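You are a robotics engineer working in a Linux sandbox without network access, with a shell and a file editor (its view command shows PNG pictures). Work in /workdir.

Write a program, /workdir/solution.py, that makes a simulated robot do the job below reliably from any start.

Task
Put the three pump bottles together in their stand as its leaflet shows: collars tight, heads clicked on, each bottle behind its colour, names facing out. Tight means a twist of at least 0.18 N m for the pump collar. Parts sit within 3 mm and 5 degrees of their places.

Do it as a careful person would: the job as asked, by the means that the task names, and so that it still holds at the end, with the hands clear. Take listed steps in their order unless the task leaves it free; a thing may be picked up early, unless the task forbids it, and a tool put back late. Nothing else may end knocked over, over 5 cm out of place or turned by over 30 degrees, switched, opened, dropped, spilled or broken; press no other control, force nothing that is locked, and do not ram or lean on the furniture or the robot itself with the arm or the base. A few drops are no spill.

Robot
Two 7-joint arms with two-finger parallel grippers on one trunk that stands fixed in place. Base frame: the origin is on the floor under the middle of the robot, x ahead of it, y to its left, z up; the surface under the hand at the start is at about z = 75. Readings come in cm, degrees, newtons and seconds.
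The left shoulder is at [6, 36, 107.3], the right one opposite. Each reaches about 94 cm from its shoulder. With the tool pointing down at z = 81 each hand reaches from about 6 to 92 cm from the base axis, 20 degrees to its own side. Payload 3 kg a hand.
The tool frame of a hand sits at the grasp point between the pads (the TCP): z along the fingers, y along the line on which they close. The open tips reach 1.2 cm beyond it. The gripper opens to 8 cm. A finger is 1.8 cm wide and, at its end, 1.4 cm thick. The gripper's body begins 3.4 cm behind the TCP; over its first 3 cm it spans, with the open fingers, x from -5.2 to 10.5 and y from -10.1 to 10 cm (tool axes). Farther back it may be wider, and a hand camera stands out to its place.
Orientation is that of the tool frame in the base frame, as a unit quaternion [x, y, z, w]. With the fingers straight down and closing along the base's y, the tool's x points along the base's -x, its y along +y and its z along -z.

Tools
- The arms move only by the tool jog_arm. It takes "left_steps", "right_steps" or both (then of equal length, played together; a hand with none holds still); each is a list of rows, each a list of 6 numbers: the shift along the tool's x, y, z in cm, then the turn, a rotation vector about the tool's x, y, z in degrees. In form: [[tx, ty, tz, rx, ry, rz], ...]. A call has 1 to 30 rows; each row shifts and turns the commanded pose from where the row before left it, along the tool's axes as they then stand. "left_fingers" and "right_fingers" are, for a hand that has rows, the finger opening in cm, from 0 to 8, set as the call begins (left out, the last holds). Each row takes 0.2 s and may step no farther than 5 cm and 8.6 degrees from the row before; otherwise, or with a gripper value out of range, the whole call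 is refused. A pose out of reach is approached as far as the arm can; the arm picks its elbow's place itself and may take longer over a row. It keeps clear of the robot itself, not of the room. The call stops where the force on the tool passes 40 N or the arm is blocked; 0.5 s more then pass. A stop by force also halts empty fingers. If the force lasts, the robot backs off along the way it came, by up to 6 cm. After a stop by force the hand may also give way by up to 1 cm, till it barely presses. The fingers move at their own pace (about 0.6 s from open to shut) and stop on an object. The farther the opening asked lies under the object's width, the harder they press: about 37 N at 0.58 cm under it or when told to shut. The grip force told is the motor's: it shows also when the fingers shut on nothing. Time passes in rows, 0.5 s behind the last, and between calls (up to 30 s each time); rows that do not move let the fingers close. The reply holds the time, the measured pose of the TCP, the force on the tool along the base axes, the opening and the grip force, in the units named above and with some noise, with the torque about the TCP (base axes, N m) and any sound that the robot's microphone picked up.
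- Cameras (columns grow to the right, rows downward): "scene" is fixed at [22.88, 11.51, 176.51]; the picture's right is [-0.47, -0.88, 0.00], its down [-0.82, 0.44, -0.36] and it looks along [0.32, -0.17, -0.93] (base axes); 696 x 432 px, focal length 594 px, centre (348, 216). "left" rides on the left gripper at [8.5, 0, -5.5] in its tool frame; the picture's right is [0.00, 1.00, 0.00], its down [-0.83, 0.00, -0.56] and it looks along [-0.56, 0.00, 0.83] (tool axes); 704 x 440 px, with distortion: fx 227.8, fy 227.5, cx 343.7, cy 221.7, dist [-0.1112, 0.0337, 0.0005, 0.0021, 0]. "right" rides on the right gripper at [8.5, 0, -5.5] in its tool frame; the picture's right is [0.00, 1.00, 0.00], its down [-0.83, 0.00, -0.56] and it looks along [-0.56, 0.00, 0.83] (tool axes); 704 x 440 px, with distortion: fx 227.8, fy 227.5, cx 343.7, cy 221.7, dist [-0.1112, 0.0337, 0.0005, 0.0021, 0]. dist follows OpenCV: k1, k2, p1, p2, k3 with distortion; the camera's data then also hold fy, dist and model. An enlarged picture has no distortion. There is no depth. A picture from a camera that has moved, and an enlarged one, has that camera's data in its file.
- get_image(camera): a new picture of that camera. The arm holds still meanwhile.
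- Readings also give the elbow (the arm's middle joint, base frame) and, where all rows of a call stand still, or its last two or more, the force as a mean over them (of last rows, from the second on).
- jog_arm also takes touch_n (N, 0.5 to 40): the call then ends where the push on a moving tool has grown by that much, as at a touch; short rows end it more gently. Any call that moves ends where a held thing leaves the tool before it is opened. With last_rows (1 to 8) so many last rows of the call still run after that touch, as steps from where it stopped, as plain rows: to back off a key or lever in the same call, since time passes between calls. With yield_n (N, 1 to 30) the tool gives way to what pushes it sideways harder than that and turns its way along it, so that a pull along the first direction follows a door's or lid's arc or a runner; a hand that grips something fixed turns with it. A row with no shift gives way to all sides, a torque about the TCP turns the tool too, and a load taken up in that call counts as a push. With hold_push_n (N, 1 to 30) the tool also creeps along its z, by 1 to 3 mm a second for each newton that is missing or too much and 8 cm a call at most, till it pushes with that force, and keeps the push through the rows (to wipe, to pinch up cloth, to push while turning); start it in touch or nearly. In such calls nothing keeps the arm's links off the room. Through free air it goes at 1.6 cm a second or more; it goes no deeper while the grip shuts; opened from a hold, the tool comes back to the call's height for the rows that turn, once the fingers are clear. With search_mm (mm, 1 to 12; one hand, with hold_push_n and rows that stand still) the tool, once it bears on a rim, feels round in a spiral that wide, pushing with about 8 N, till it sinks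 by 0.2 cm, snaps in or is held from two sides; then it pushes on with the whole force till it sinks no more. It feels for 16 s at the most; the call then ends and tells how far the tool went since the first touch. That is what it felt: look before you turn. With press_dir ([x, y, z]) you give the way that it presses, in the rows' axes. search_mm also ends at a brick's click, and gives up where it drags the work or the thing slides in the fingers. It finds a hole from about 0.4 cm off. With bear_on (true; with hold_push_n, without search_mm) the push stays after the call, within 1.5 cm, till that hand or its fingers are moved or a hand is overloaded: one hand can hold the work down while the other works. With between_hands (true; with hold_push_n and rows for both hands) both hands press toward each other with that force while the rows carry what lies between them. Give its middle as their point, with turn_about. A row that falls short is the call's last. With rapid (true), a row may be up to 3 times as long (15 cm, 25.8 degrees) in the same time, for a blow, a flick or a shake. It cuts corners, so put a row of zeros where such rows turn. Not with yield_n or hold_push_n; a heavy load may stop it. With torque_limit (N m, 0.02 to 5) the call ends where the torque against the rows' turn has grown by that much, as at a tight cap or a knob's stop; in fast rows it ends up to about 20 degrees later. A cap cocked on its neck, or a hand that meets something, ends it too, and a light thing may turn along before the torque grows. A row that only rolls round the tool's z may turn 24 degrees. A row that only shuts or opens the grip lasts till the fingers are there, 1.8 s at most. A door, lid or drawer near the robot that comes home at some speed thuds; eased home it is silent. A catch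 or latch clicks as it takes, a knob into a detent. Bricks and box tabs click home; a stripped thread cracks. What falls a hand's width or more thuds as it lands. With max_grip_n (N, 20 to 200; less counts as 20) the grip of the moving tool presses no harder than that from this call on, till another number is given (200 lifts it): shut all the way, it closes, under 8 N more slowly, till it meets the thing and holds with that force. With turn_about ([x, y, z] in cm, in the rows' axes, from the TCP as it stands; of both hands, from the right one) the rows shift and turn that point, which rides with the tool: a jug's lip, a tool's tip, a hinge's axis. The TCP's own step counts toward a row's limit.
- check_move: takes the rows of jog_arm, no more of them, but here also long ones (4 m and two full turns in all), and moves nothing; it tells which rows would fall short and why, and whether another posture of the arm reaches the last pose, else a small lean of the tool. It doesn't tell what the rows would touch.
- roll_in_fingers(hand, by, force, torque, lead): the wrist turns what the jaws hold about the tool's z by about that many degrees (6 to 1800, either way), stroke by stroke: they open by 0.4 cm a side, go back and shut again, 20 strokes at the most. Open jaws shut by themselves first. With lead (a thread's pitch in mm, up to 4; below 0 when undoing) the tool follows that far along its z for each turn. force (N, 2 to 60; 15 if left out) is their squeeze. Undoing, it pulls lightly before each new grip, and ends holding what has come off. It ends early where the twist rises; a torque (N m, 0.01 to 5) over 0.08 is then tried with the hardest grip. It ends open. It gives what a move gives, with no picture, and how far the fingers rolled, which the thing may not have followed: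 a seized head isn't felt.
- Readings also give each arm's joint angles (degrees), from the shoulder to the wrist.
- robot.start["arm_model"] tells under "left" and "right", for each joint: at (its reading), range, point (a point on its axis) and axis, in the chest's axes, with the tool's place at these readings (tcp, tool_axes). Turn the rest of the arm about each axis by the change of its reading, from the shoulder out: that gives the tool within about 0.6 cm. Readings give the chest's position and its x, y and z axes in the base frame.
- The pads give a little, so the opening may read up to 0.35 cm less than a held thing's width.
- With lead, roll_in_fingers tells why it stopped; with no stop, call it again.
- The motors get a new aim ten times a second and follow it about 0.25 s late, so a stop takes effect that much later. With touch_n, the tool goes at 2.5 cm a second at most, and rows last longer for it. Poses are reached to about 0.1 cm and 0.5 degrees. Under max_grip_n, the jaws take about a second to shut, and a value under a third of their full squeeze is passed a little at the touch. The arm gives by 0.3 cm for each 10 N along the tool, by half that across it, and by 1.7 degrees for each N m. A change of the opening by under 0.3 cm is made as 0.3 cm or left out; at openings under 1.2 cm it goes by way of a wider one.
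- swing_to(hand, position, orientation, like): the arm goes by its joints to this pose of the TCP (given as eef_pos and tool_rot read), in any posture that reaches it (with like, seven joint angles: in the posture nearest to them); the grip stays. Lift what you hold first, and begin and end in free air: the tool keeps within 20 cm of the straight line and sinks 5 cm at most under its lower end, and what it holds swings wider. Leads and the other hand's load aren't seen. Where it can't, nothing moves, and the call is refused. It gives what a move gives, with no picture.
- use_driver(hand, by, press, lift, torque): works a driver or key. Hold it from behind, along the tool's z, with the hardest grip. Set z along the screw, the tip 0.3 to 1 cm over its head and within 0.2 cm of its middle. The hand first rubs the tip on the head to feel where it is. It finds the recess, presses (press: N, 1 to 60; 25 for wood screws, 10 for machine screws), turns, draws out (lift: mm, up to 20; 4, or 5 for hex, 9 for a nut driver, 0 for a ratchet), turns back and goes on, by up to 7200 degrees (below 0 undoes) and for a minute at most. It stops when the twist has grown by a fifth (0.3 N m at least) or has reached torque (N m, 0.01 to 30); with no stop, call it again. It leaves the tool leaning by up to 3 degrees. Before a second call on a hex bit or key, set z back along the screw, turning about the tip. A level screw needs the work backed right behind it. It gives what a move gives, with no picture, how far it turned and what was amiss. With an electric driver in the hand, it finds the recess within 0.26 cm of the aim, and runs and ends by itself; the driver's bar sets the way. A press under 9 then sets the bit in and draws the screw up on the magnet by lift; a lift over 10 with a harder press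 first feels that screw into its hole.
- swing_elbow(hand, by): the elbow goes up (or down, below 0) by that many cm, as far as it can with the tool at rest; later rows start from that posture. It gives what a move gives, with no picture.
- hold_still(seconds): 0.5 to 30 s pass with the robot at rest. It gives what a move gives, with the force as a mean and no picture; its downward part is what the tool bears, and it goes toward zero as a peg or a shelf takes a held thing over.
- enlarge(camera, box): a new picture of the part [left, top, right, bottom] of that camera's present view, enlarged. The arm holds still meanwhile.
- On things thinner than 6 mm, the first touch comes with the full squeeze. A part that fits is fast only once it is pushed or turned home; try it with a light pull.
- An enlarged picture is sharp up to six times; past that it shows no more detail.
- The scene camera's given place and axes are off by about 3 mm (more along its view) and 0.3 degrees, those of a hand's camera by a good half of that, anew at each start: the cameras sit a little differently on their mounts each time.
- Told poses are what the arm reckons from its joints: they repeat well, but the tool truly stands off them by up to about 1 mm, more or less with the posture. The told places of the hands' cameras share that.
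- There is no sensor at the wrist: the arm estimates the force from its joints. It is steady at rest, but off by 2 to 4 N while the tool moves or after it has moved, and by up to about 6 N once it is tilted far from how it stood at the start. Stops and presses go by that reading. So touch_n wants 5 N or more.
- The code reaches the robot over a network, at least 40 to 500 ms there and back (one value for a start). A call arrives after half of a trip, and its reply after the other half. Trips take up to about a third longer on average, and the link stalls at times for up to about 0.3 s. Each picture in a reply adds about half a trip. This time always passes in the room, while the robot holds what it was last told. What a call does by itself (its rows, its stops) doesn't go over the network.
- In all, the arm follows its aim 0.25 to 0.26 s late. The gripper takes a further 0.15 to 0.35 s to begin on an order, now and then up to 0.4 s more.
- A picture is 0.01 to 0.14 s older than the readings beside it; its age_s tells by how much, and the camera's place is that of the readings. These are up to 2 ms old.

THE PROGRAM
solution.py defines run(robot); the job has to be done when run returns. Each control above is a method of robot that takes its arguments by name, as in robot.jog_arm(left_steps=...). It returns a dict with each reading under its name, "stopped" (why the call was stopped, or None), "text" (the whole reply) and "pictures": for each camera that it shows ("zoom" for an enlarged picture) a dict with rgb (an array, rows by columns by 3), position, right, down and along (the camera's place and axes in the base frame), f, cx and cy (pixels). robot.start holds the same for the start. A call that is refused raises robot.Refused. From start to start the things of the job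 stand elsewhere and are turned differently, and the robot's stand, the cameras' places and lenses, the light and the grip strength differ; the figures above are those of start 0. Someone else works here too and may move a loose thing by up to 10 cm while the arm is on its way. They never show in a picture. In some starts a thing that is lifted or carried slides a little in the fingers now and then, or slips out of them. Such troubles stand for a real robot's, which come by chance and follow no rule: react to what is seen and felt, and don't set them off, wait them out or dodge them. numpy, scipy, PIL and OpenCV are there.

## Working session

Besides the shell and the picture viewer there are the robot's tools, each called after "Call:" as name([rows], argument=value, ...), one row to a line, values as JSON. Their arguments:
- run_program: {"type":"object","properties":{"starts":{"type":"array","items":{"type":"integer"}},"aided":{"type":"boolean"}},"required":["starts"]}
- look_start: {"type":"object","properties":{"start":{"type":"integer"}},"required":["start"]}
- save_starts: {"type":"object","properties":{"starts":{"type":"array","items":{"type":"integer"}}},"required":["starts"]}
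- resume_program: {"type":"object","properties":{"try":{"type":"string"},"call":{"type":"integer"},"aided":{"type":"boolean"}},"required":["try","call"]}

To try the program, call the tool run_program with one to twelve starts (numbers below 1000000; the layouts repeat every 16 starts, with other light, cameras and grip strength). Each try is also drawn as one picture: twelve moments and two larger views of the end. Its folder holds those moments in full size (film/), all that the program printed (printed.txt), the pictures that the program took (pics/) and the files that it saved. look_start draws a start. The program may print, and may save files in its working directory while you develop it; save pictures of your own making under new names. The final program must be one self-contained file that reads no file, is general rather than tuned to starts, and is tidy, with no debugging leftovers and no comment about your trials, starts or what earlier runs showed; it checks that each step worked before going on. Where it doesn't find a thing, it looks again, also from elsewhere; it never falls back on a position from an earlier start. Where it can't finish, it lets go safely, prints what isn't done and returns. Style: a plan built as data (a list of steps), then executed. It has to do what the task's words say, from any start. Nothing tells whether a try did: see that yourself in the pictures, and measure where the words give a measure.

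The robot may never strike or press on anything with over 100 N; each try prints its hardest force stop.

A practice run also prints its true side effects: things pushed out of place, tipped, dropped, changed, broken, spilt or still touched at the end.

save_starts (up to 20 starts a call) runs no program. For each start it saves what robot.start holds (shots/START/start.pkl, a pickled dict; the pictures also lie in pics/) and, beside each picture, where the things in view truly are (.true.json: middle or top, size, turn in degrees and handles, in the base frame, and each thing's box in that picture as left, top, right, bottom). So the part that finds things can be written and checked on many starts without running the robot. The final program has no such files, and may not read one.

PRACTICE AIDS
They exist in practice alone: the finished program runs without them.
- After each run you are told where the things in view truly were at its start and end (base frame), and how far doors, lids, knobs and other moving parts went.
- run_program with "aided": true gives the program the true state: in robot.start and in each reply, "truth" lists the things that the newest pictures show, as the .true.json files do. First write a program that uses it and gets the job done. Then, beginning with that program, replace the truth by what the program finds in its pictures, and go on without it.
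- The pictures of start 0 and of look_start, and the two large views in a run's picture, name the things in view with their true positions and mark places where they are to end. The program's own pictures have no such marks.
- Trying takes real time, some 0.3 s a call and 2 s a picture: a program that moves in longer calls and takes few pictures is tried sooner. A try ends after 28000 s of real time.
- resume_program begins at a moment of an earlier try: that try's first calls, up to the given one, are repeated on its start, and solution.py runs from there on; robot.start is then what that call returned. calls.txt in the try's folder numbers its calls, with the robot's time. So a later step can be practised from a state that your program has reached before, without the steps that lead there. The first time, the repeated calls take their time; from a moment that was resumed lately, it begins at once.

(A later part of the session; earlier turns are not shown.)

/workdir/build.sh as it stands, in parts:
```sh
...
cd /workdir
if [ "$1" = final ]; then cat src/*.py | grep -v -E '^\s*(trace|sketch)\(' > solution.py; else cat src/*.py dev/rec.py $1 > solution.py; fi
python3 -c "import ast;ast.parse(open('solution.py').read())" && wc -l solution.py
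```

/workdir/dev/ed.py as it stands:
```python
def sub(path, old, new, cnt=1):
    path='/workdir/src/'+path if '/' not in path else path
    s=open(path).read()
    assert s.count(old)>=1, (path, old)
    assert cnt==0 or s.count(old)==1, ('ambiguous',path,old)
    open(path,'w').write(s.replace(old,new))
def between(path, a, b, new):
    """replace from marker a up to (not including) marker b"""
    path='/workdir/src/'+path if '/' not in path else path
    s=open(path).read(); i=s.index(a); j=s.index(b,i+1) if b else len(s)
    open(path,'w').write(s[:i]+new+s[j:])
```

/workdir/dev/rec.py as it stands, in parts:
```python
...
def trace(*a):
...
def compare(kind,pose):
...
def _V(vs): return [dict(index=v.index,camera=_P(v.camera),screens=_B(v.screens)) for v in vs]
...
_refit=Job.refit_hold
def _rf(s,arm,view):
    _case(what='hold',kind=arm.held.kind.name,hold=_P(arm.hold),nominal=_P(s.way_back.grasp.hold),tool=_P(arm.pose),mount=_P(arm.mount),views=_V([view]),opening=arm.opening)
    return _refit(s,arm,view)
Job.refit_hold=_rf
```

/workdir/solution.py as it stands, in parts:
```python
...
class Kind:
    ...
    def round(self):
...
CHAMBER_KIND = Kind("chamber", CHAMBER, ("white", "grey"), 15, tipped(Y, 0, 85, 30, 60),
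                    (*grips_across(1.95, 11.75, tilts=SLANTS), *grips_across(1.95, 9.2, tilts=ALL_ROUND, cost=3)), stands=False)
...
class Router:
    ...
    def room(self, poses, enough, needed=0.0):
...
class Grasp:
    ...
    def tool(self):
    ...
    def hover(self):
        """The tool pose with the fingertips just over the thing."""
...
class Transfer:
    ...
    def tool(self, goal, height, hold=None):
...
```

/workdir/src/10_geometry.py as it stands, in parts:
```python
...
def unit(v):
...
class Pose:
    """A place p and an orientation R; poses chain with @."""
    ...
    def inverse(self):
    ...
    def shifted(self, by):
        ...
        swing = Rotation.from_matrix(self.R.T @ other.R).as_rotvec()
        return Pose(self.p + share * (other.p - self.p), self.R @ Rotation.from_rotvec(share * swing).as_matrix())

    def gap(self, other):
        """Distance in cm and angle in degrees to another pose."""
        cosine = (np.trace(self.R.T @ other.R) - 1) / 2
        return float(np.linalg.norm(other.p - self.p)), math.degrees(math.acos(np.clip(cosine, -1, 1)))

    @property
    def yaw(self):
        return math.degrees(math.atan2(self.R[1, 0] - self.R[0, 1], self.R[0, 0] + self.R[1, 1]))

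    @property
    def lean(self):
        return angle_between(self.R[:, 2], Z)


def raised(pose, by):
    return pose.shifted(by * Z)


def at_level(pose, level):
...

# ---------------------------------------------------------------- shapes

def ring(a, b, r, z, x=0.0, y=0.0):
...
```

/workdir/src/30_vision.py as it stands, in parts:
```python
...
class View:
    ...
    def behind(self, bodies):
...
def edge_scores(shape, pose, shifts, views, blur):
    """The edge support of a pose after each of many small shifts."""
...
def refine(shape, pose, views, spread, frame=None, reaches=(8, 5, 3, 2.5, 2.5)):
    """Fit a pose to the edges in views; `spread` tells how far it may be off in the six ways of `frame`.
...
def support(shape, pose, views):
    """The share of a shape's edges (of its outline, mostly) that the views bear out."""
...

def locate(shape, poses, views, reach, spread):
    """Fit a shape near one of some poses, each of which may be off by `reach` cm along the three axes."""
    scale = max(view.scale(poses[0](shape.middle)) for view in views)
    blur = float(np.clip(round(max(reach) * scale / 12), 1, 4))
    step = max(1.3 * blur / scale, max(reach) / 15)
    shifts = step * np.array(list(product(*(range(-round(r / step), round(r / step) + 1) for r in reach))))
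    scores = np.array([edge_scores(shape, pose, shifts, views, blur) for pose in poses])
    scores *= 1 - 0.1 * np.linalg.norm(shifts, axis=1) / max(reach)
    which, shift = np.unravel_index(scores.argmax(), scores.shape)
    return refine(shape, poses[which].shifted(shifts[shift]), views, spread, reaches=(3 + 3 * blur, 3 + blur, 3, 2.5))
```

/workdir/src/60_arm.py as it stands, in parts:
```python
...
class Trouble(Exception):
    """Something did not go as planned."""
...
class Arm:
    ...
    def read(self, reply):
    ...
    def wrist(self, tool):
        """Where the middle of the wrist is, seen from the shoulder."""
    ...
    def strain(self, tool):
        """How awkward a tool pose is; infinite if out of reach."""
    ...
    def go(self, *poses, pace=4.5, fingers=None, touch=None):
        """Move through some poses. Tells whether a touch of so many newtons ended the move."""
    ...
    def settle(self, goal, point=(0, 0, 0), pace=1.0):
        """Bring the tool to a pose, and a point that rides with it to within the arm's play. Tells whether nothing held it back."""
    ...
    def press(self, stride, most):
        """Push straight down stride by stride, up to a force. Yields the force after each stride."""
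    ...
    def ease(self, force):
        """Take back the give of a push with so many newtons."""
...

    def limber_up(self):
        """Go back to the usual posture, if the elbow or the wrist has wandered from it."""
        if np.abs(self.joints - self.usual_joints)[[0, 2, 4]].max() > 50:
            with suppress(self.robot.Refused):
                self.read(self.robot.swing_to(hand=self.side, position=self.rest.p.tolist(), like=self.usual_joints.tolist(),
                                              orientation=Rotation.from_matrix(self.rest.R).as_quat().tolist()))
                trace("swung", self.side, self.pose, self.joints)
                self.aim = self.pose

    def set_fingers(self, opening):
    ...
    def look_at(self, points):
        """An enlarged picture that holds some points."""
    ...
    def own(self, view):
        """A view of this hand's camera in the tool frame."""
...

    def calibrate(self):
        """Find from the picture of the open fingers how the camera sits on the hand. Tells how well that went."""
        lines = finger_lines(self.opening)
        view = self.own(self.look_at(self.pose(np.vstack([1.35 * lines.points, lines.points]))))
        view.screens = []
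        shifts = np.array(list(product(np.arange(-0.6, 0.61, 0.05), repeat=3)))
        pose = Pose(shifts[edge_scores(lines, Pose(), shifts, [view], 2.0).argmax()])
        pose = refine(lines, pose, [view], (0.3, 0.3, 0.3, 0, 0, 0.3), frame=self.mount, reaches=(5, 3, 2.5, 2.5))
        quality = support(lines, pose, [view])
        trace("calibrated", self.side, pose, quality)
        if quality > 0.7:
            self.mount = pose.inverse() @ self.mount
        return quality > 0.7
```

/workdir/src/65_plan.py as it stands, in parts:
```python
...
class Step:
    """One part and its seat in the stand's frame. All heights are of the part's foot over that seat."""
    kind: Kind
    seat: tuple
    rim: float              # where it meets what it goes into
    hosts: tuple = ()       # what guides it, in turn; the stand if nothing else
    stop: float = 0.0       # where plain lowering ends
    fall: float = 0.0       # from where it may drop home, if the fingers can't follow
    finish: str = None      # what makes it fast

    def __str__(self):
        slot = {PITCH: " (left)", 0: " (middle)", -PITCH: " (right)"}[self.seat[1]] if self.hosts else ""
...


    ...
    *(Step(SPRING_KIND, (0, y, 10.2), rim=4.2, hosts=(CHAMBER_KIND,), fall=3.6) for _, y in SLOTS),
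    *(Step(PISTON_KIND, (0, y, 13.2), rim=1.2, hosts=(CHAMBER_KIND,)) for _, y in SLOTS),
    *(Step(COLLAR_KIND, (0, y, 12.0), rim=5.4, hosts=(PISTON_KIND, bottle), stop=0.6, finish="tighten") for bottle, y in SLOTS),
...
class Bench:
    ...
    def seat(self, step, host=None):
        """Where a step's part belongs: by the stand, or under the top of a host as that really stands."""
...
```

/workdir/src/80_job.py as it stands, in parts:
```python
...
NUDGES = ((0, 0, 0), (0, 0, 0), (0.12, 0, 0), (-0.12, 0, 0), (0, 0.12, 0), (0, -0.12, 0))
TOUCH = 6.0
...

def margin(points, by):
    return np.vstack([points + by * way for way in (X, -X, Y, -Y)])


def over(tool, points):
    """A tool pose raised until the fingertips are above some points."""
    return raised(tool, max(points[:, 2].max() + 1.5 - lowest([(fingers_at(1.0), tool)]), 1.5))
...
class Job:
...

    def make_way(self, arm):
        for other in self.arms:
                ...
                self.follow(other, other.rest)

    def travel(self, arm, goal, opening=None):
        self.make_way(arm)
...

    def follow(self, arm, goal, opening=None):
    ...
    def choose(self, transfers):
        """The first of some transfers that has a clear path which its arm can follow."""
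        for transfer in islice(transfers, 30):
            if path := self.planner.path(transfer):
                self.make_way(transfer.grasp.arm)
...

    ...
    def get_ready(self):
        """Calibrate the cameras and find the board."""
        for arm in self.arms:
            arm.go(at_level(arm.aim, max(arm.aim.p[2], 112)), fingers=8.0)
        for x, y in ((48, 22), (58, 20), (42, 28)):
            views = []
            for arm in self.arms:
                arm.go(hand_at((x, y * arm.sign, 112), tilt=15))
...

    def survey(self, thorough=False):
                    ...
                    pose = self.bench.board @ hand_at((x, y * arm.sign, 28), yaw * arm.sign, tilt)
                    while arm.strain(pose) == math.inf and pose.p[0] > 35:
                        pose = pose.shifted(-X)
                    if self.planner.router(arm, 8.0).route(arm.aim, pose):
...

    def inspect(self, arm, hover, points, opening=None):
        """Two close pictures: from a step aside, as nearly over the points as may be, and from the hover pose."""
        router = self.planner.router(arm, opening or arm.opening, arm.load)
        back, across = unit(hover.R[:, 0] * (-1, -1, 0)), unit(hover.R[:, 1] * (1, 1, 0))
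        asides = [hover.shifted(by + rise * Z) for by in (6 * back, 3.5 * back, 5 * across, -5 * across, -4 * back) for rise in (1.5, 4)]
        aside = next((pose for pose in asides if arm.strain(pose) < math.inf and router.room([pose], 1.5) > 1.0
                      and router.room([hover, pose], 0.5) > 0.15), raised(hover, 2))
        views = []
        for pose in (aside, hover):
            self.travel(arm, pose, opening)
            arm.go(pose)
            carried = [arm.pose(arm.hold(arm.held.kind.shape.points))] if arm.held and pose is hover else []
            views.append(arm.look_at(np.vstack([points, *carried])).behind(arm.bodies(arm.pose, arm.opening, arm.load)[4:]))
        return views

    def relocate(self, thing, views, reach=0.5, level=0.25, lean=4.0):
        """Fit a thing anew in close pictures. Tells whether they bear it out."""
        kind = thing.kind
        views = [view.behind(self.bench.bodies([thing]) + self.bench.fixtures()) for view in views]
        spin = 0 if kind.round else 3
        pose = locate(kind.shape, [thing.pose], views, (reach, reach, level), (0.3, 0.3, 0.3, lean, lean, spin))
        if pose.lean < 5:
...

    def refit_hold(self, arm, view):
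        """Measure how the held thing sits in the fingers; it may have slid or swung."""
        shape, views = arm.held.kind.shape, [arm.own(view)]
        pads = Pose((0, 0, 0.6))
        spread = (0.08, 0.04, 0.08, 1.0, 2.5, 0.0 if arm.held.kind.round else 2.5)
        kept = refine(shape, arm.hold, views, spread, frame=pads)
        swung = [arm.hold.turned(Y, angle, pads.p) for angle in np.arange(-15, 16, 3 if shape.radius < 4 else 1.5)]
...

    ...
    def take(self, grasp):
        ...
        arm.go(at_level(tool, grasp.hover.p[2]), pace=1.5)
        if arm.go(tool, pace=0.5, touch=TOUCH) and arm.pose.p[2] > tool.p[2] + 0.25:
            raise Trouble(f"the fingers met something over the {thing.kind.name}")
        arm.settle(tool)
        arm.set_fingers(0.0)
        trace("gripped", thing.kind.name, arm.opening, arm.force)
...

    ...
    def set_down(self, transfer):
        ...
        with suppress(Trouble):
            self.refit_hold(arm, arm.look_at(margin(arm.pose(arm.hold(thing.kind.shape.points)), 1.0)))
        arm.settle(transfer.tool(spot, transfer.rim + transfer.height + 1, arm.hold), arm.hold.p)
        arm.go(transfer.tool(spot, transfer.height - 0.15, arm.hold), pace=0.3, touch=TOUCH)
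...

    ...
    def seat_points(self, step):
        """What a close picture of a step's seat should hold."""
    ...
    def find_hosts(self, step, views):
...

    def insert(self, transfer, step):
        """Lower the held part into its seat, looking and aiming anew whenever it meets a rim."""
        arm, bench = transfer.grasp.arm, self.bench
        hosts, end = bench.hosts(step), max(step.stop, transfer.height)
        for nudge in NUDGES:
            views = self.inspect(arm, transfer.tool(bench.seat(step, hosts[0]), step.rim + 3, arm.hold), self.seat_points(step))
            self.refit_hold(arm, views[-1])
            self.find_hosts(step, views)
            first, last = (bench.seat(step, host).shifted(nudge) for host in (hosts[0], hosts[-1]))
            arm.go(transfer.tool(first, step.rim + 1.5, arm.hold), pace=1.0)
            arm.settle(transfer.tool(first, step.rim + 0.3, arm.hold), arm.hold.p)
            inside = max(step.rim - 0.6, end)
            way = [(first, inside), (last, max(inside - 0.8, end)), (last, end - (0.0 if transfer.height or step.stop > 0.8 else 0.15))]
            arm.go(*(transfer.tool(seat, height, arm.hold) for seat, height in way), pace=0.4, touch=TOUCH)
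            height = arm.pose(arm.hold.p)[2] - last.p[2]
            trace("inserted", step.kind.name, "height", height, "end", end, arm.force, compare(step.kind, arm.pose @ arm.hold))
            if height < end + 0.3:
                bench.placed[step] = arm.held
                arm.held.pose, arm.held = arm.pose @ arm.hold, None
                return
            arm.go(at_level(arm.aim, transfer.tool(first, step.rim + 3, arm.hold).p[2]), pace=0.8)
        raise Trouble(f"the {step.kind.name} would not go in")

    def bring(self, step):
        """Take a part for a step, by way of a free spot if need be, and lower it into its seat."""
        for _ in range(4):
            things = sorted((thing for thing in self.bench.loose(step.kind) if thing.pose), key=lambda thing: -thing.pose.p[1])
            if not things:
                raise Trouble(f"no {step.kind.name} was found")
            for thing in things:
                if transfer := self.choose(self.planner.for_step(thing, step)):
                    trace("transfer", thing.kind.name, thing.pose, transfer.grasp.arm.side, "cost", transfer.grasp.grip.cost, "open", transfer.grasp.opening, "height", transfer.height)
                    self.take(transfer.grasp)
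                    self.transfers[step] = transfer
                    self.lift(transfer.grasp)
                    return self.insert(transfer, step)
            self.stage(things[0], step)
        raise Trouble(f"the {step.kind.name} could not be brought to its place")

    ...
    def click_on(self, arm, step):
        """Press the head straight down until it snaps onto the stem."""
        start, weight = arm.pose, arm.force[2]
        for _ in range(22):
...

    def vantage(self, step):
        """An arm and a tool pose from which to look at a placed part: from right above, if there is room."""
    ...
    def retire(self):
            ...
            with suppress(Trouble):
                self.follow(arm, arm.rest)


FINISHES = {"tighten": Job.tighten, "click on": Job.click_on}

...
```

```bash
cd /workdir; cat > /tmp/e2.py <<'E'
from ed import *
f='src/30_vision.py'
between(f,'def locate(',None,'''def locate(shape, poses, views, reach, spread, tries=1):
    """Fit a shape near one of some poses, each of which may be off by `reach` cm along the three axes."""
    scale = max(view.scale(poses[0](shape.middle)) for view in views)
    blur = float(np.clip(round(max(reach) * scale / 12), 1, 4))
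    step = max(1.3 * blur / scale, max(reach) / 15)
    shifts = step * np.array(list(product(*(range(-round(r / step), round(r / step) + 1) for r in reach))))
    scores = np.array([edge_scores(shape, pose, shifts, views, blur) for pose in poses])
    scores *= 1 - 0.1 * np.linalg.norm(shifts, axis=1) / max(reach)
    fits = []
    for _ in range(tries):
        which, shift = np.unravel_index(scores.argmax(), scores.shape)
        fits.append(refine(shape, poses[which].shifted(shifts[shift]), views, spread, reaches=(3 + 3 * blur, 3 + blur, 3, 2.5)))
        scores[which, np.linalg.norm(shifts - shifts[shift], axis=1) < 0.22] = 0
    return max(fits, key=lambda pose: support(shape, pose, views)) if tries > 1 else fits[0]
''')
f='src/80_job.py'
between(f,'    def make_way(','    def travel(','''    def park(self, arm):
        if arm.aim.gap(arm.rest)[0] > 1:
            self.follow(arm, arm.rest)
        if arm.wandered:
            arm.limber_up()

    def make_way(self, arm):
        for other in self.arms:
            if other is not arm:
                self.park(other)

''')
sub(f,'''        for transfer in islice(transfers, 30):
''','''        for arm in self.arms:
            if arm.wandered:
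                self.park(arm)
        for transfer in islice(transfers, 30):
''')
sub('src/60_arm.py','''    def limber_up(self):
        """Go back to the usual posture, if the elbow or the wrist has wandered from it."""
        if np.abs(self.joints - self.usual_joints)[[0, 2, 4]].max() > 50:
            with suppress(self.robot.Refused):
                self.read(self.robot.swing_to(hand=self.side, position=self.rest.p.tolist(), like=self.usual_joints.tolist(),
                                              orientation=Rotation.from_matrix(self.rest.R).as_quat().tolist()))
                trace("swung", self.side, self.pose, self.joints)
                self.aim = self.pose
''','''    @property
    def wandered(self):
        """Whether the elbow or the wrist has drifted far from its usual posture."""
        return np.any(np.abs(self.joints - self.usual_joints)[[0, 2, 4]] > (50, 55, 80))

    def limber_up(self):
        with suppress(self.robot.Refused):
            self.read(self.robot.swing_to(hand=self.side, position=self.rest.p.tolist(), like=self.usual_joints.tolist(),
                                          orientation=Rotation.from_matrix(self.rest.R).as_quat().tolist()))
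            trace("swung", self.side, self.pose, self.joints)
            self.aim = self.pose
''')
sub(f,'''                    while arm.strain(pose) == math.inf and pose.p[0] > 35:
''','''                    while np.linalg.norm(arm.wrist(pose)) > 68 and pose.p[0] > 35:
''')
between(f,'    def inspect(','    def relocate(','''    def inspect(self, arm, hover, points, opening=None):
        """Two close pictures: from a step aside, as nearly over the points as may be, and from the hover pose.

        What the hand holds is measured anew on the way.
        """
        router = self.planner.router(arm, opening or arm.opening, arm.load)
        back, across = unit(hover.R[:, 0] * (-1, -1, 0)), unit(hover.R[:, 1] * (1, 1, 0))
        asides = [hover.shifted(by + rise * Z) for by in (6 * back, 3.5 * back, 5 * across, -5 * across, -4 * back) for rise in (1.5, 4)]
        aside = next((pose for pose in asides if np.linalg.norm(arm.wrist(pose)) < 70 and arm.strain(pose) < math.inf
                      and router.room([pose], 1.5) > 1.0 and router.room([hover, pose], 0.5) > 0.15), raised(hover, 2))
        views, glances = [], []
        for pose in (aside, hover):
            self.travel(arm, pose, opening)
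            arm.go(pose)
            views.append(arm.look_at(points))
            glances += [arm.glance()] if arm.held else []
        if arm.held:
            self.refit_hold(arm, glances)
        return [view.behind([(arm.held.kind.shape, view.camera @ arm.mount.inverse() @ arm.hold)] if arm.held else []) for view in views]

''')
sub(f,'(0.3, 0.3, 0.3, lean, lean, spin))','(0.3, 0.3, 0.3, lean, lean, spin), tries=4)')
sub(f,'''    def refit_hold(self, arm, view):
''','''    def refit_hold(self, arm, views):
''')
sub(f,'''        shape, views = arm.held.kind.shape, [arm.own(view)]
        pads = Pose((0, 0, 0.6))
        spread = (0.08, 0.04, 0.08, 1.0, 2.5, 0.0 if arm.held.kind.round else 2.5)
''','''        shape, pads = arm.held.kind.shape, Pose((0, 0, 0.6))
        spread = (0.08, 0.04, 0.08, 1.0, 1.5, 0.0 if arm.held.kind.round else 2.5)
''')
sub('src/60_arm.py','''    def calibrate(self):''','''    def glance(self):
        """A picture of the held thing, in the tool frame."""
        return self.own(self.look_at(margin((self.pose @ self.hold)(self.held.kind.shape.points), 1.0)))

    def calibrate(self):''')
sub(f,'''def margin(points, by):
    return np.vstack([points + by * way for way in (X, -X, Y, -Y)])


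''','')
sub('src/10_geometry.py','''# ---------------------------------------------------------------- shapes
''','''def margin(points, by):
    return np.vstack([points + by * way for way in (X, -X, Y, -Y, Z, -Z)])


# ---------------------------------------------------------------- shapes
''')
sub(f,'''            self.refit_hold(arm, arm.look_at(margin(arm.pose(arm.hold(thing.kind.shape.points)), 1.0)))
''','''            self.refit_hold(arm, [arm.glance()])
''')
sub(f,'''        if arm.go(tool, pace=0.5, touch=TOUCH) and arm.pose.p[2] > tool.p[2] + 0.25:
            raise Trouble(f"the fingers met something over the {thing.kind.name}")
        arm.settle(tool)
''','''        met = all(arm.go(tool, pace=0.5, touch=TOUCH + more) and arm.pose.p[2] > tool.p[2] + 0.25 for more in (0, 1))
        if met or not arm.settle(tool):
            raise Trouble(f"the fingers met something at the {thing.kind.name}")
''')
between(f,'    def insert(','    def bring(','''    def insert(self, transfer, step):
        """Lower the held part into its seat, looking and aiming anew whenever it meets a rim."""
        arm, bench = transfer.grasp.arm, self.bench
        hosts = bench.hosts(step)
        for nudge in NUDGES:
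            views = self.inspect(arm, transfer.tool(bench.seat(step, hosts[0]), step.rim + 3, arm.hold), self.seat_points(step))
            self.find_hosts(step, views)
            first, last = (bench.seat(step, host).shifted(nudge) for host in (hosts[0], hosts[-1]))
            arm.go(transfer.tool(first, step.rim + 1.5, arm.hold), pace=1.0)
            if arm.settle(transfer.tool(first, step.rim + 0.3, arm.hold), arm.hold.p):
                if self.push_in(arm, step, last) if step.tight else self.lower(transfer, step, first, last):
                    bench.placed[step] = arm.held
                    arm.held.pose, arm.held = arm.pose @ arm.hold, None
                    return
            arm.go(at_level(arm.aim, transfer.tool(first, step.rim + 3, arm.hold).p[2]), pace=0.8)
        raise Trouble(f"the {step.kind.name} would not go in")

    def lower(self, transfer, step, first, last):
        """Lower a part along its guides until it touches. Tells whether it got deep enough."""
        arm, end = transfer.grasp.arm, max(step.stop, transfer.height)
        inside = max(step.rim - 0.6, end)
        way = [(first, inside), (last, max(inside - 0.8, end)), (last, end - (0.0 if transfer.height or step.stop > 0.8 else 0.15))]
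        arm.go(*(transfer.tool(seat, height, arm.hold) for seat, height in way), pace=0.4, touch=TOUCH)
        height = arm.pose(arm.hold.p)[2] - last.p[2]
        trace("inserted", step.kind.name, "height", height, "end", end, arm.force, compare(step.kind, arm.pose @ arm.hold))
        return height < end + 0.3

    def push_in(self, arm, step, seat):
        """Press a tight part home, unless it bears on the rim. Tells whether it went in."""
        for force in arm.press(0.15, 27):
            height = arm.pose(arm.hold.p)[2] - seat.p[2]
            if force > 6 and height > step.rim - 0.2 or force > 12 and height < 0.05:
                break
        trace("inserted", step.kind.name, "height", height, "force", force, compare(step.kind, arm.pose @ arm.hold))
        arm.ease(force)
        return height < step.rim - 0.2

''')
between(f,'        start, weight = arm.pose, arm.force[2]','    def vantage(','''        for force in arm.press(0.12, 31):
            if "snap" in arm.text or force > 31:
                self.fast.add(step)
                break
        arm.ease(force)

''')
sub(f,'''                self.follow(arm, arm.rest)


FINISHES''','''                self.park(arm)


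FINISHES''')
f='src/65_plan.py'
sub(f,'''    finish: str = None      # what makes it fast
''','''    tight: bool = False     # whether it has to be pressed in
    finish: str = None      # what makes it fast
''')
sub(f,'rim=1.2, hosts=(CHAMBER_KIND,))','rim=1.2, hosts=(CHAMBER_KIND,), tight=True)')
sub('dev/rec.py','''def _rf(s,arm,view):''','''def _rf(s,arm,view,**k):''')
sub('dev/rec.py','''views=_V([view]),opening=arm.opening)
    return _refit(s,arm,view)''','''views=_V(view),opening=arm.opening,own=True)
    return _refit(s,arm,view,**k)''')
E
PYTHONPATH=dev python3 /tmp/e2.py && ./build.sh && python3 -m pyflakes solution.py 2>&1 | head
```

```text
1876 solution.py
python3.13: No module named pyflakes
```

Call:
run_program(starts=[32,33,34,36,37,39,40,42], aided=true)

```text
start 32: the program ran to its end; ended at 1577 s after 1144 calls; force stops 0; side effects: none; picture: runs/022_start32/film.png
truly, at the start (base frame, cm): refill bottle middle [66.0, 8.5, 82.4], turned -90.0 degrees; pump chamber middle [66.0, -26.5, 82.5], turned -90.0 degrees; pump spring middle [51.9, 2.8, 77.7], turned -165.0 degrees; pump piston middle [56.8, 5.5, 78.3], turned -48.0 degrees; refill bottle middle [66.0, 16.9, 82.4], turned -86.0 degrees; pump chamber middle [66.0, -34.0, 82.5], turned -90.0 degrees; pump spring middle [41.2, 20.8, 77.7], turned 23.0 degrees; pump piston middle [40.6, 17.7, 78.3], turned -146.0 degrees; refill bottle middle [65.5, 26.5, 82.4], turned -82.0 degrees; pump chamber middle [66.0, -41.5, 82.5], turned -90.0 degrees; pump spring middle [60.6, 16.4, 77.7], turned 20.0 degrees; pump piston middle [48.1, 5.2, 78.3], turned -31.0 degrees; drip tray middle [46.5, -10.5, 77.0], turned -54.0 degrees; name strip middle [43.5, 16.0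, 77.6], turned -90.0 degrees; pump collar middle [57.0, -26.5, 77.6], turned -90.0 degrees; pump head middle [47.1, -26.5, 77.2], turned -90.0 degrees
truly, at the end (base frame, cm): refill bottle middle [63.6, -1.6, 83.2], turned -90.0 degrees; pump chamber middle [63.6, -1.6, 84.3], turned -89.0 degrees; pump spring middle [63.8, -16.5, 87.9], turned -174.0 degrees; pump piston middle [63.6, -9.1, 91.5], turned -153.0 degrees; refill bottle middle [63.7, -9.0, 83.2], turned -90.0 degrees; pump chamber middle [63.7, -9.0, 84.3], turned -98.0 degrees; pump spring middle [63.6, -1.6, 87.9], turned 6.0 degrees; pump piston middle [63.7, -1.6, 91.5], turned -146.0 degrees; refill bottle middle [63.7, -16.4, 83.2], turned -90.0 degrees; pump chamber middle [63.7, -16.4, 84.3], turned -89.0 degrees; pump spring middle [63.6, -9.0, 87.9], turned 11.0 degrees; pump piston middle [63.7, -16.4, 91.5], turned -29.0 degrees; drip tray middle [46.5, -10.5, 77.0], turned -54.0 degrees; name strip middle [43.5, 16.0, 77.6], turned -90.0 degrees; pump collar middle [63.6, -1.6, 89.6], turned -113.0 degrees; pump head middle [62.3, -1.6, 93.7], turned -90.0 degrees
tighten the collar (right): the blue bottle is not where it was
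put in the drip tray: neither hand can take the drip tray
put in the drip tray: neither hand can take the drip tray
put in the drip tray: neither hand can take the drip tray
put in the drip tray: neither hand can take the drip tray
put in the drip tray: neither hand can take the drip tray
put in the drip tray: neither hand can take the drip tray
Not done: put in the drip tray, put in the name strip

start 33: the program ran to its end; ended at 553 s after 360 calls; force stops 0; side effects: none; picture: runs/022_start33/film.png
truly, at the start (base frame, cm): refill bottle middle [76.0, 8.5, 82.4], turned -90.0 degrees; pump chamber middle [76.0, -26.5, 82.5], turned -90.0 degrees; pump spring middle [62.5, 14.3, 77.7], turned 2.0 degrees; pump piston middle [66.2, 26.8, 78.3], turned -59.0 degrees; refill bottle middle [76.0, 16.9, 82.4], turned -86.0 degrees; pump chamber middle [76.0, -34.0, 82.5], turned -90.0 degrees; pump spring middle [62.6, 18.4, 77.7], turned -52.0 degrees; pump piston middle [48.8, 22.5, 77.1], turned 159.0 degrees; refill bottle middle [76.0, 25.3, 82.4], turned -93.0 degrees; pump chamber middle [76.0, -41.5, 82.5], turned -90.0 degrees; pump spring middle [69.7, 8.3, 77.7], turned -75.0 degrees; pump piston middle [57.1, 19.8, 78.3], turned 34.0 degrees; drip tray middle [54.1, -5.6, 77.0], turned -60.0 degrees; name strip middle [53.5, 16.0, 77.6], turned -90.0 degrees; pump collar middle [67.0, -26.5, 77.6], turned -90.0 degrees; pump head middle [57.1, -26.5, 77.2], turned -90.0 degrees
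truly, at the end (base frame, cm): refill bottle middle [73.7, -1.5, 83.2], turned -89.0 degrees; pump chamber middle [76.0, -26.5, 82.5], turned -90.0 degrees; pump spring middle [62.5, 14.3, 77.7], turned 2.0 degrees; pump piston middle [66.2, 26.8, 78.3], turned -59.0 degrees; refill bottle middle [76.0, 17.0, 82.4], turned -84.0 degrees; pump chamber middle [76.0, -34.0, 82.5], turned -90.0 degrees; pump spring middle [62.6, 18.4, 77.7], turned -52.0 degrees; pump piston middle [48.8, 22.5, 77.1], turned 159.0 degrees; refill bottle middle [76.0, 25.3, 82.4], turned -93.0 degrees; pump chamber middle [76.0, -41.5, 82.5], turned -90.0 degrees; pump spring middle [69.7, 8.3, 77.7], turned -75.0 degrees; pump piston middle [57.1, 19.8, 78.3], turned 34.0 degrees; drip tray middle [54.1, -5.6, 77.0], turned -60.0 degrees; name strip middle [53.5, 16.0, 77.6], turned -90.0 degrees; pump collar middle [67.0, -26.5, 77.6], turned -90.0 degrees; pump head middle [57.1, -26.5, 77.2], turned -90.0 degrees
put in the cream bottle: the left arm stopped: stopped in row 3 (left hand): the held thing left the tool; the commanded pose is now the measured one
put in the cream bottle: there is no clear way for the left arm
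put in the cream bottle: there is no clear way for the left arm
put in the cream bottle: there is no clear way for the left arm
put in the cream bottle: there is no clear way for the left arm
put in the cream bottle: there is no clear way for the left arm
Not done: put in the cream bottle, put in the blue bottle, put in the chamber (left), put in the chamber (middle), put in the chamber (right), put in the spring (left), put in the spring (middle), put in the spring (right), put in the piston (left), put in the piston (middle), put in the piston (right), tighten the collar (left), tighten the collar (middle), tighten the collar (right), click on the head (left), click on the head (middle), click on the head (right), put in the drip tray, put in the name strip

start 34: the program ran to its end; ended at 1767 s after 1116 calls; force stops 0; side effects: none; picture: runs/022_start34/film.png
truly, at the start (base frame, cm): refill bottle middle [61.0, 13.5, 82.4], turned -90.0 degrees; pump chamber middle [61.0, -21.5, 82.5], turned -90.0 degrees; pump spring middle [41.4, 16.6, 77.7], turned -12.0 degrees; pump piston middle [41.1, 26.8, 78.3], turned 110.0 degrees; refill bottle middle [61.0, 21.9, 82.4], turned -86.0 degrees; pump chamber middle [61.0, -29.0, 82.5], turned -90.0 degrees; pump spring middle [52.2, 34.6, 77.7], turned 128.0 degrees; pump piston middle [36.4, 0.7, 78.3], turned -17.0 degrees; refill bottle middle [61.0, 30.3, 82.4], turned -93.0 degrees; pump chamber middle [61.0, -36.5, 82.5], turned -90.0 degrees; pump spring middle [40.1, 35.1, 77.7], turned -55.0 degrees; pump piston middle [53.8, 13.3, 78.3], turned 70.0 degrees; drip tray middle [42.3, -1.3, 77.0], turned 98.0 degrees; name strip middle [38.5, 21.0, 77.6], turned -90.0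 degrees; pump collar middle [51.8, -23.3, 77.6], turned -93.0 degrees; pump head middle [42.1, -21.5, 77.2], turned -90.0 degrees
truly, at the end (base frame, cm): refill bottle middle [58.7, 3.4, 83.2], turned -90.0 degrees; pump chamber middle [58.8, 3.4, 84.3], turned -90.0 degrees; pump spring middle [58.8, -11.5, 87.9], turned -14.0 degrees; pump piston middle [58.7, 3.4, 91.5], turned 108.0 degrees; refill bottle middle [58.7, -4.0, 83.2], turned -90.0 degrees; pump chamber middle [58.7, -4.0, 84.3], turned -96.0 degrees; pump spring middle [58.7, -4.0, 87.9], turned 115.0 degrees; pump piston middle [58.7, -11.4, 91.5], turned -24.0 degrees; refill bottle middle [58.7, -11.4, 83.2], turned -89.0 degrees; pump chamber middle [58.7, -11.4, 84.3], turned -79.0 degrees; pump spring middle [58.9, 3.3, 87.9], turned -65.0 degrees; pump piston middle [58.7, -4.0, 91.5], turned 78.0 degrees; drip tray middle [42.3, -1.3, 77.0], turned 98.0 degrees; name strip middle [38.5, 21.0, 77.6], turned -90.0 degrees; pump collar middle [58.7, 3.4, 89.6], turned -146.0 degrees; pump head middle [57.3, 3.4, 93.6], turned -90.0 degrees
put in the drip tray: neither hand can take the drip tray
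put in the drip tray: neither hand can take the drip tray
put in the drip tray: neither hand can take the drip tray
put in the drip tray: neither hand can take the drip tray
put in the drip tray: neither hand can take the drip tray
put in the drip tray: neither hand can take the drip tray
Not done: put in the drip tray, put in the name strip

start 36: the program ran to its end; ended at 1686 s after 1127 calls; force stops 0; side effects: none; picture: runs/022_start36/film.png
truly, at the start (base frame, cm): refill bottle middle [76.0, 3.5, 82.4], turned -90.0 degrees; pump chamber middle [76.0, -31.5, 82.5], turned -90.0 degrees; pump spring middle [59.7, -12.5, 77.7], turned 164.0 degrees; pump piston middle [55.6, -25.4, 78.3], turned 140.0 degrees; refill bottle middle [76.0, 11.9, 82.4], turned -86.0 degrees; pump chamber middle [76.0, -39.0, 82.5], turned -90.0 degrees; pump spring middle [67.6, 16.9, 77.7], turned -114.0 degrees; pump piston middle [65.9, 25.8, 78.3], turned 122.0 degrees; refill bottle middle [76.0, 20.3, 82.4], turned -93.0 degrees; pump chamber middle [76.0, -46.5, 82.5], turned -90.0 degrees; pump spring middle [50.7, -4.8, 77.7], turned -32.0 degrees; pump piston middle [60.2, -0.6, 78.3], turned -98.0 degrees; drip tray middle [50.2, -19.3, 77.0], turned -91.0 degrees; name strip middle [53.5, 11.0, 77.6], turned -90.0 degrees; pump collar middle [67.0, -31.5, 77.6], turned -90.0 degrees; pump head middle [57.1, -31.5, 77.2], turned -90.0 degrees
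truly, at the end (base frame, cm): refill bottle middle [73.6, -6.6, 83.2], turned -90.0 degrees; pump chamber middle [73.6, -6.7, 84.3], turned -90.0 degrees; pump spring middle [73.7, -21.4, 87.9], turned 173.0 degrees; pump piston middle [73.6, -21.4, 91.5], turned 145.0 degrees; refill bottle middle [73.6, -13.9, 83.2], turned -90.0 degrees; pump chamber middle [73.6, -13.9, 84.3], turned -89.0 degrees; pump spring middle [73.6, -6.6, 87.9], turned -57.0 degrees; pump piston middle [73.6, -6.6, 91.5], turned 63.0 degrees; refill bottle middle [73.7, -21.4, 83.2], turned 180.0 degrees; pump chamber middle [73.6, -21.4, 84.3], turned -86.0 degrees; pump spring middle [73.5, -13.9, 87.9], turned -31.0 degrees; pump piston middle [73.6, -13.9, 91.5], turned -96.0 degrees; drip tray middle [50.2, -19.3, 77.0], turned -91.0 degrees; name strip middle [53.5, 11.0, 77.6], turned -90.0 degrees; pump collar middle [73.6, -6.6, 89.6], turned -115.0 degrees; pump head middle [72.3, -6.6, 93.7], turned -90.0 degrees
put in the chamber (middle): the chamber is not seen in its place
put in the drip tray: neither hand can take the drip tray
put in the drip tray: neither hand can take the drip tray
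put in the drip tray: neither hand can take the drip tray
put in the drip tray: neither hand can take the drip tray
put in the drip tray: neither hand can take the drip tray
put in the drip tray: neither hand can take the drip tray
Not done: put in the drip tray, put in the name strip

start 37: the program ran to its end; ended at 1577 s after 1146 calls; force stops 0; side effects: none; picture: runs/022_start37/film.png
truly, at the start (base frame, cm): refill bottle middle [61.0, 18.5, 82.4], turned -90.0 degrees; pump chamber middle [61.0, -16.5, 82.5], turned -90.0 degrees; pump spring middle [45.3, -2.0, 77.7], turned 24.0 degrees; pump piston middle [52.9, 28.0, 78.3], turned -66.0 degrees; refill bottle middle [61.0, 26.9, 82.4], turned -86.0 degrees; pump chamber middle [61.0, -24.0, 82.5], turned -90.0 degrees; pump spring middle [35.1, 9.2, 77.7], turned -136.0 degrees; pump piston middle [48.3, 37.5, 78.3], turned 13.0 degrees; refill bottle middle [59.7, 35.7, 82.4], turned -77.0 degrees; pump chamber middle [61.0, -31.5, 82.5], turned -90.0 degrees; pump spring middle [45.1, 37.6, 77.7], turned 168.0 degrees; pump piston middle [54.4, 18.6, 78.3], turned -4.0 degrees; drip tray middle [35.2, -3.3, 77.0], turned -95.0 degrees; name strip middle [38.5, 26.0, 77.6], turned -90.0 degrees; pump collar middle [51.1, -16.4, 77.6], turned -36.0 degrees; pump head middle [42.1, -16.5, 77.2], turned -90.0 degrees
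truly, at the end (base frame, cm): refill bottle middle [58.7, 8.4, 83.2], turned -90.0 degrees; pump chamber middle [58.7, 8.5, 84.3], turned -91.0 degrees; pump spring middle [58.7, -6.4, 87.9], turned 26.0 degrees; pump piston middle [58.7, 1.1, 91.5], turned -67.0 degrees; refill bottle middle [58.7, 1.0, 83.2], turned -90.0 degrees; pump chamber middle [58.7, 1.0, 84.3], turned -91.0 degrees; pump piston middle [58.7, 8.5, 91.5], turned 12.0 degrees; refill bottle middle [58.7, -6.4, 83.2], turned -85.0 degrees; pump spring middle [58.8, 8.4, 87.9], turned 172.0 degrees; pump piston middle [58.7, -6.4, 91.5], turned 12.0 degrees; drip tray middle [35.2, -3.3, 77.0], turned -95.0 degrees; name strip middle [38.5, 26.0, 77.6], turned -90.0 degrees; pump collar middle [58.7, 8.4, 89.6], turned -44.0 degrees; pump head middle [57.3, 8.5, 93.7], turned -90.0 degrees; pump collar middle [58.7, 1.0, 89.6], turned -97.0 degrees; pump head middle [57.3, 1.1, 93.7], turned -90.0 degrees
put in the drip tray: neither hand can take the drip tray
put in the drip tray: neither hand can take the drip tray
put in the drip tray: neither hand can take the drip tray
put in the drip tray: neither hand can take the drip tray
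put in the drip tray: neither hand can take the drip tray
put in the drip tray: neither hand can take the drip tray
Not done: put in the drip tray, put in the name strip

start 39: the program ran to its end; ended at 725 s after 520 calls; force stops 0; side effects: none; picture: runs/022_start39/film.png
truly, at the start (base frame, cm): refill bottle middle [61.0, 18.5, 82.4], turned -90.0 degrees; pump chamber middle [61.0, -16.5, 82.5], turned -90.0 degrees; pump spring middle [43.5, 12.1, 77.7], turned 3.0 degrees; pump piston middle [36.7, -12.6, 78.3], turned 24.0 degrees; refill bottle middle [61.0, 26.9, 82.4], turned -86.0 degrees; pump chamber middle [61.0, -24.0, 82.5], turned -90.0 degrees; pump spring middle [36.2, 29.0, 77.7], turned -73.0 degrees; pump piston middle [53.9, 32.8, 78.3], turned -123.0 degrees; refill bottle middle [61.0, 35.3, 82.4], turned -93.0 degrees; pump chamber middle [61.0, -31.5, 82.5], turned -90.0 degrees; pump spring middle [55.2, 41.9, 76.5], turned 6.0 degrees; pump piston middle [39.0, 40.5, 78.3], turned 5.0 degrees; drip tray middle [39.2, -0.4, 77.0], turned -104.0 degrees; name strip middle [38.5, 26.0, 77.6], turned -90.0 degrees; pump collar middle [52.0, -16.5, 77.6], turned -90.0 degrees; pump head middle [43.0, -17.0, 77.2], turned 83.0 degrees
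truly, at the end (base frame, cm): refill bottle middle [58.7, 8.4, 83.2], turned -91.0 degrees; pump chamber middle [58.7, 8.4, 84.3], turned -85.0 degrees; pump spring middle [58.6, 1.1, 87.9], turned -28.0 degrees; pump piston middle [36.7, -12.6, 78.3], turned 24.0 degrees; refill bottle middle [58.7, 1.0, 83.2], turned -91.0 degrees; pump chamber middle [58.7, 1.0, 84.3], turned -90.0 degrees; pump spring middle [58.6, 8.4, 87.9], turned -73.0 degrees; pump piston middle [53.9, 32.8, 78.3], turned -123.0 degrees; refill bottle middle [58.7, -6.4, 83.2], turned -91.0 degrees; pump chamber middle [58.7, -6.4, 84.3], turned -90.0 degrees; pump spring middle [55.2, 41.9, 76.5], turned 6.0 degrees; pump piston middle [39.0, 40.5, 78.3], turned 5.0 degrees; drip tray middle [39.2, -0.4, 77.0], turned -104.0 degrees; name strip middle [38.5, 26.0, 77.6], turned -90.0 degrees; pump collar middle [52.0, -16.5, 77.6], turned -90.0 degrees; pump head middle [43.0, -17.0, 77.2], turned 83.0 degrees
put in the spring (right): neither hand can take the spring
put in the spring (right): neither hand can take the spring
put in the spring (right): neither hand can take the spring
put in the spring (right): neither hand can take the spring
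put in the spring (right): neither hand can take the spring
put in the spring (right): neither hand can take the spring
Not done: put in the spring (right), put in the piston (left), put in the piston (middle), put in the piston (right), tighten the collar (left), tighten the collar (middle), tighten the collar (right), click on the head (left), click on the head (middle), click on the head (right), put in the drip tray, put in the name strip

start 40: the program ran to its end; ended at 1291 s after 901 calls; force stops 0; side effects: none; picture: runs/022_start40/film.png
truly, at the start (base frame, cm): refill bottle middle [71.0, 8.5, 82.4], turned -90.0 degrees; pump chamber middle [71.0, -26.5, 82.5], turned -90.0 degrees; pump spring middle [52.2, -12.5, 77.7], turned -170.0 degrees; pump piston middle [75.2, -4.9, 78.3], turned 146.0 degrees; refill bottle middle [71.0, 16.9, 82.4], turned -86.0 degrees; pump chamber middle [71.0, -34.0, 82.5], turned -90.0 degrees; pump spring middle [45.6, -5.3, 77.7], turned 37.0 degrees; pump piston middle [44.9, 16.7, 78.3], turned 88.0 degrees; refill bottle middle [71.0, 25.3, 82.4], turned -93.0 degrees; pump chamber middle [71.0, -41.5, 82.5], turned -90.0 degrees; pump spring middle [63.9, 27.8, 77.7], turned 42.0 degrees; pump piston middle [51.5, 22.4, 78.3], turned 129.0 degrees; drip tray middle [56.3, -13.0, 77.0], turned -86.0 degrees; name strip middle [48.5, 16.0, 77.6], turned -90.0 degrees; pump collar middle [62.0, -26.5, 77.6], turned -90.0 degrees; pump head middle [52.1, -26.5, 77.2], turned -90.0 degrees
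truly, at the end (base frame, cm): refill bottle middle [68.6, -1.7, 83.2], turned -89.0 degrees; pump chamber middle [68.6, -1.6, 84.3], turned -96.0 degrees; pump spring middle [68.7, -16.4, 87.9], turned 179.0 degrees; pump piston middle [68.6, -16.4, 91.5], turned 165.0 degrees; refill bottle middle [68.7, -9.0, 83.2], turned -90.0 degrees; pump chamber middle [68.8, -9.0, 84.3], turned -91.0 degrees; pump spring middle [68.8, -8.9, 87.9], turned 35.0 degrees; pump piston middle [68.7, -9.0, 91.5], turned 86.0 degrees; refill bottle middle [68.7, -16.5, 83.2], turned -91.0 degrees; pump chamber middle [68.6, -16.4, 84.3], turned -91.0 degrees; pump spring middle [68.7, -1.6, 87.9], turned 16.0 degrees; pump piston middle [68.6, -1.6, 91.5], turned 120.0 degrees; drip tray middle [56.3, -13.0, 77.0], turned -86.0 degrees; name strip middle [48.5, 16.0, 77.6], turned -90.0 degrees; pump collar middle [67.2, -23.1, 77.6], turned -92.0 degrees; pump head middle [52.1, -26.5, 77.2], turned -90.0 degrees
tighten the collar (left): the collar is not where it was
tighten the collar (right): neither hand can take the collar
tighten the collar (right): neither hand can take the collar
tighten the collar (right): neither hand can take the collar
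tighten the collar (right): neither hand can take the collar
tighten the collar (right): neither hand can take the collar
tighten the collar (right): neither hand can take the collar
Not done: tighten the collar (right), click on the head (left), click on the head (middle), click on the head (right), put in the drip tray, put in the name strip

start 42: the program ran to its end; ended at 1103 s after 775 calls; force stops 0; side effects: none; picture: runs/022_start42/film.png
truly, at the start (base frame, cm): refill bottle middle [56.0, 13.5, 82.4], turned -90.0 degrees; pump chamber middle [56.0, -21.5, 82.5], turned -90.0 degrees; pump spring middle [30.0, -2.8, 77.7], turned -59.0 degrees; pump piston middle [42.4, 2.3, 78.3], turned 74.0 degrees; refill bottle middle [56.0, 21.9, 82.4], turned -86.0 degrees; pump chamber middle [56.0, -29.0, 82.5], turned -90.0 degrees; pump spring middle [28.5, 6.2, 76.5], turned 129.0 degrees; pump piston middle [39.4, 7.1, 78.3], turned -103.0 degrees; refill bottle middle [56.0, 30.3, 82.4], turned -93.0 degrees; pump chamber middle [56.0, -36.5, 82.5], turned -90.0 degrees; pump spring middle [37.6, 22.3, 77.7], turned 112.0 degrees; pump piston middle [32.2, 2.3, 78.3], turned 173.0 degrees; drip tray middle [36.0, -4.0, 77.0], turned -90.0 degrees; name strip middle [33.5, 21.0, 77.6], turned -90.0 degrees; pump collar middle [48.5, -22.2, 77.6], turned -16.0 degrees; pump head middle [38.3, -22.2, 77.2], turned -117.0 degrees
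truly, at the end (base frame, cm): refill bottle middle [53.7, 3.4, 83.2], turned -94.0 degrees; pump chamber middle [53.7, 3.3, 84.3], turned -99.0 degrees; pump piston middle [53.5, -11.4, 91.6], turned 75.0 degrees; refill bottle middle [53.6, -4.0, 83.2], turned -90.0 degrees; pump chamber middle [53.6, -3.9, 84.3], turned -89.0 degrees; pump piston middle [53.7, 3.4, 91.5], turned -112.0 degrees; refill bottle middle [53.6, -11.4, 83.2], turned -90.0 degrees; pump chamber middle [53.6, -11.4, 84.3], turned -90.0 degrees; pump spring middle [53.7, 3.2, 87.9], turned 97.0 degrees; pump piston middle [53.6, -3.9, 91.5], turned 170.0 degrees; drip tray middle [36.0, -4.0, 77.0], turned -90.0 degrees; name strip middle [33.5, 21.0, 77.6], turned -90.0 degrees; pump collar middle [53.7, 3.4, 90.0], turned 89.0 degrees; pump head middle [38.3, -22.2, 77.2], turned -117.0 degrees; pump collar middle [47.0, -29.0, 77.6], turned -90.0 degrees; pump head middle [37.1, -29.0, 77.2], turned -90.0 degrees
put in the spring (right): the spring would not go in
tighten the collar (left): the left arm fell short
tighten the collar (left): the left arm fell short
tighten the collar (left): the left arm fell short
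tighten the collar (left): the left arm fell short
tighten the collar (left): the left arm fell short
tighten the collar (left): the left arm fell short
Not done: tighten the collar (left), tighten the collar (middle), tighten the collar (right), click on the head (left), click on the head (middle), click on the head (right), put in the drip tray, put in the name strip
```

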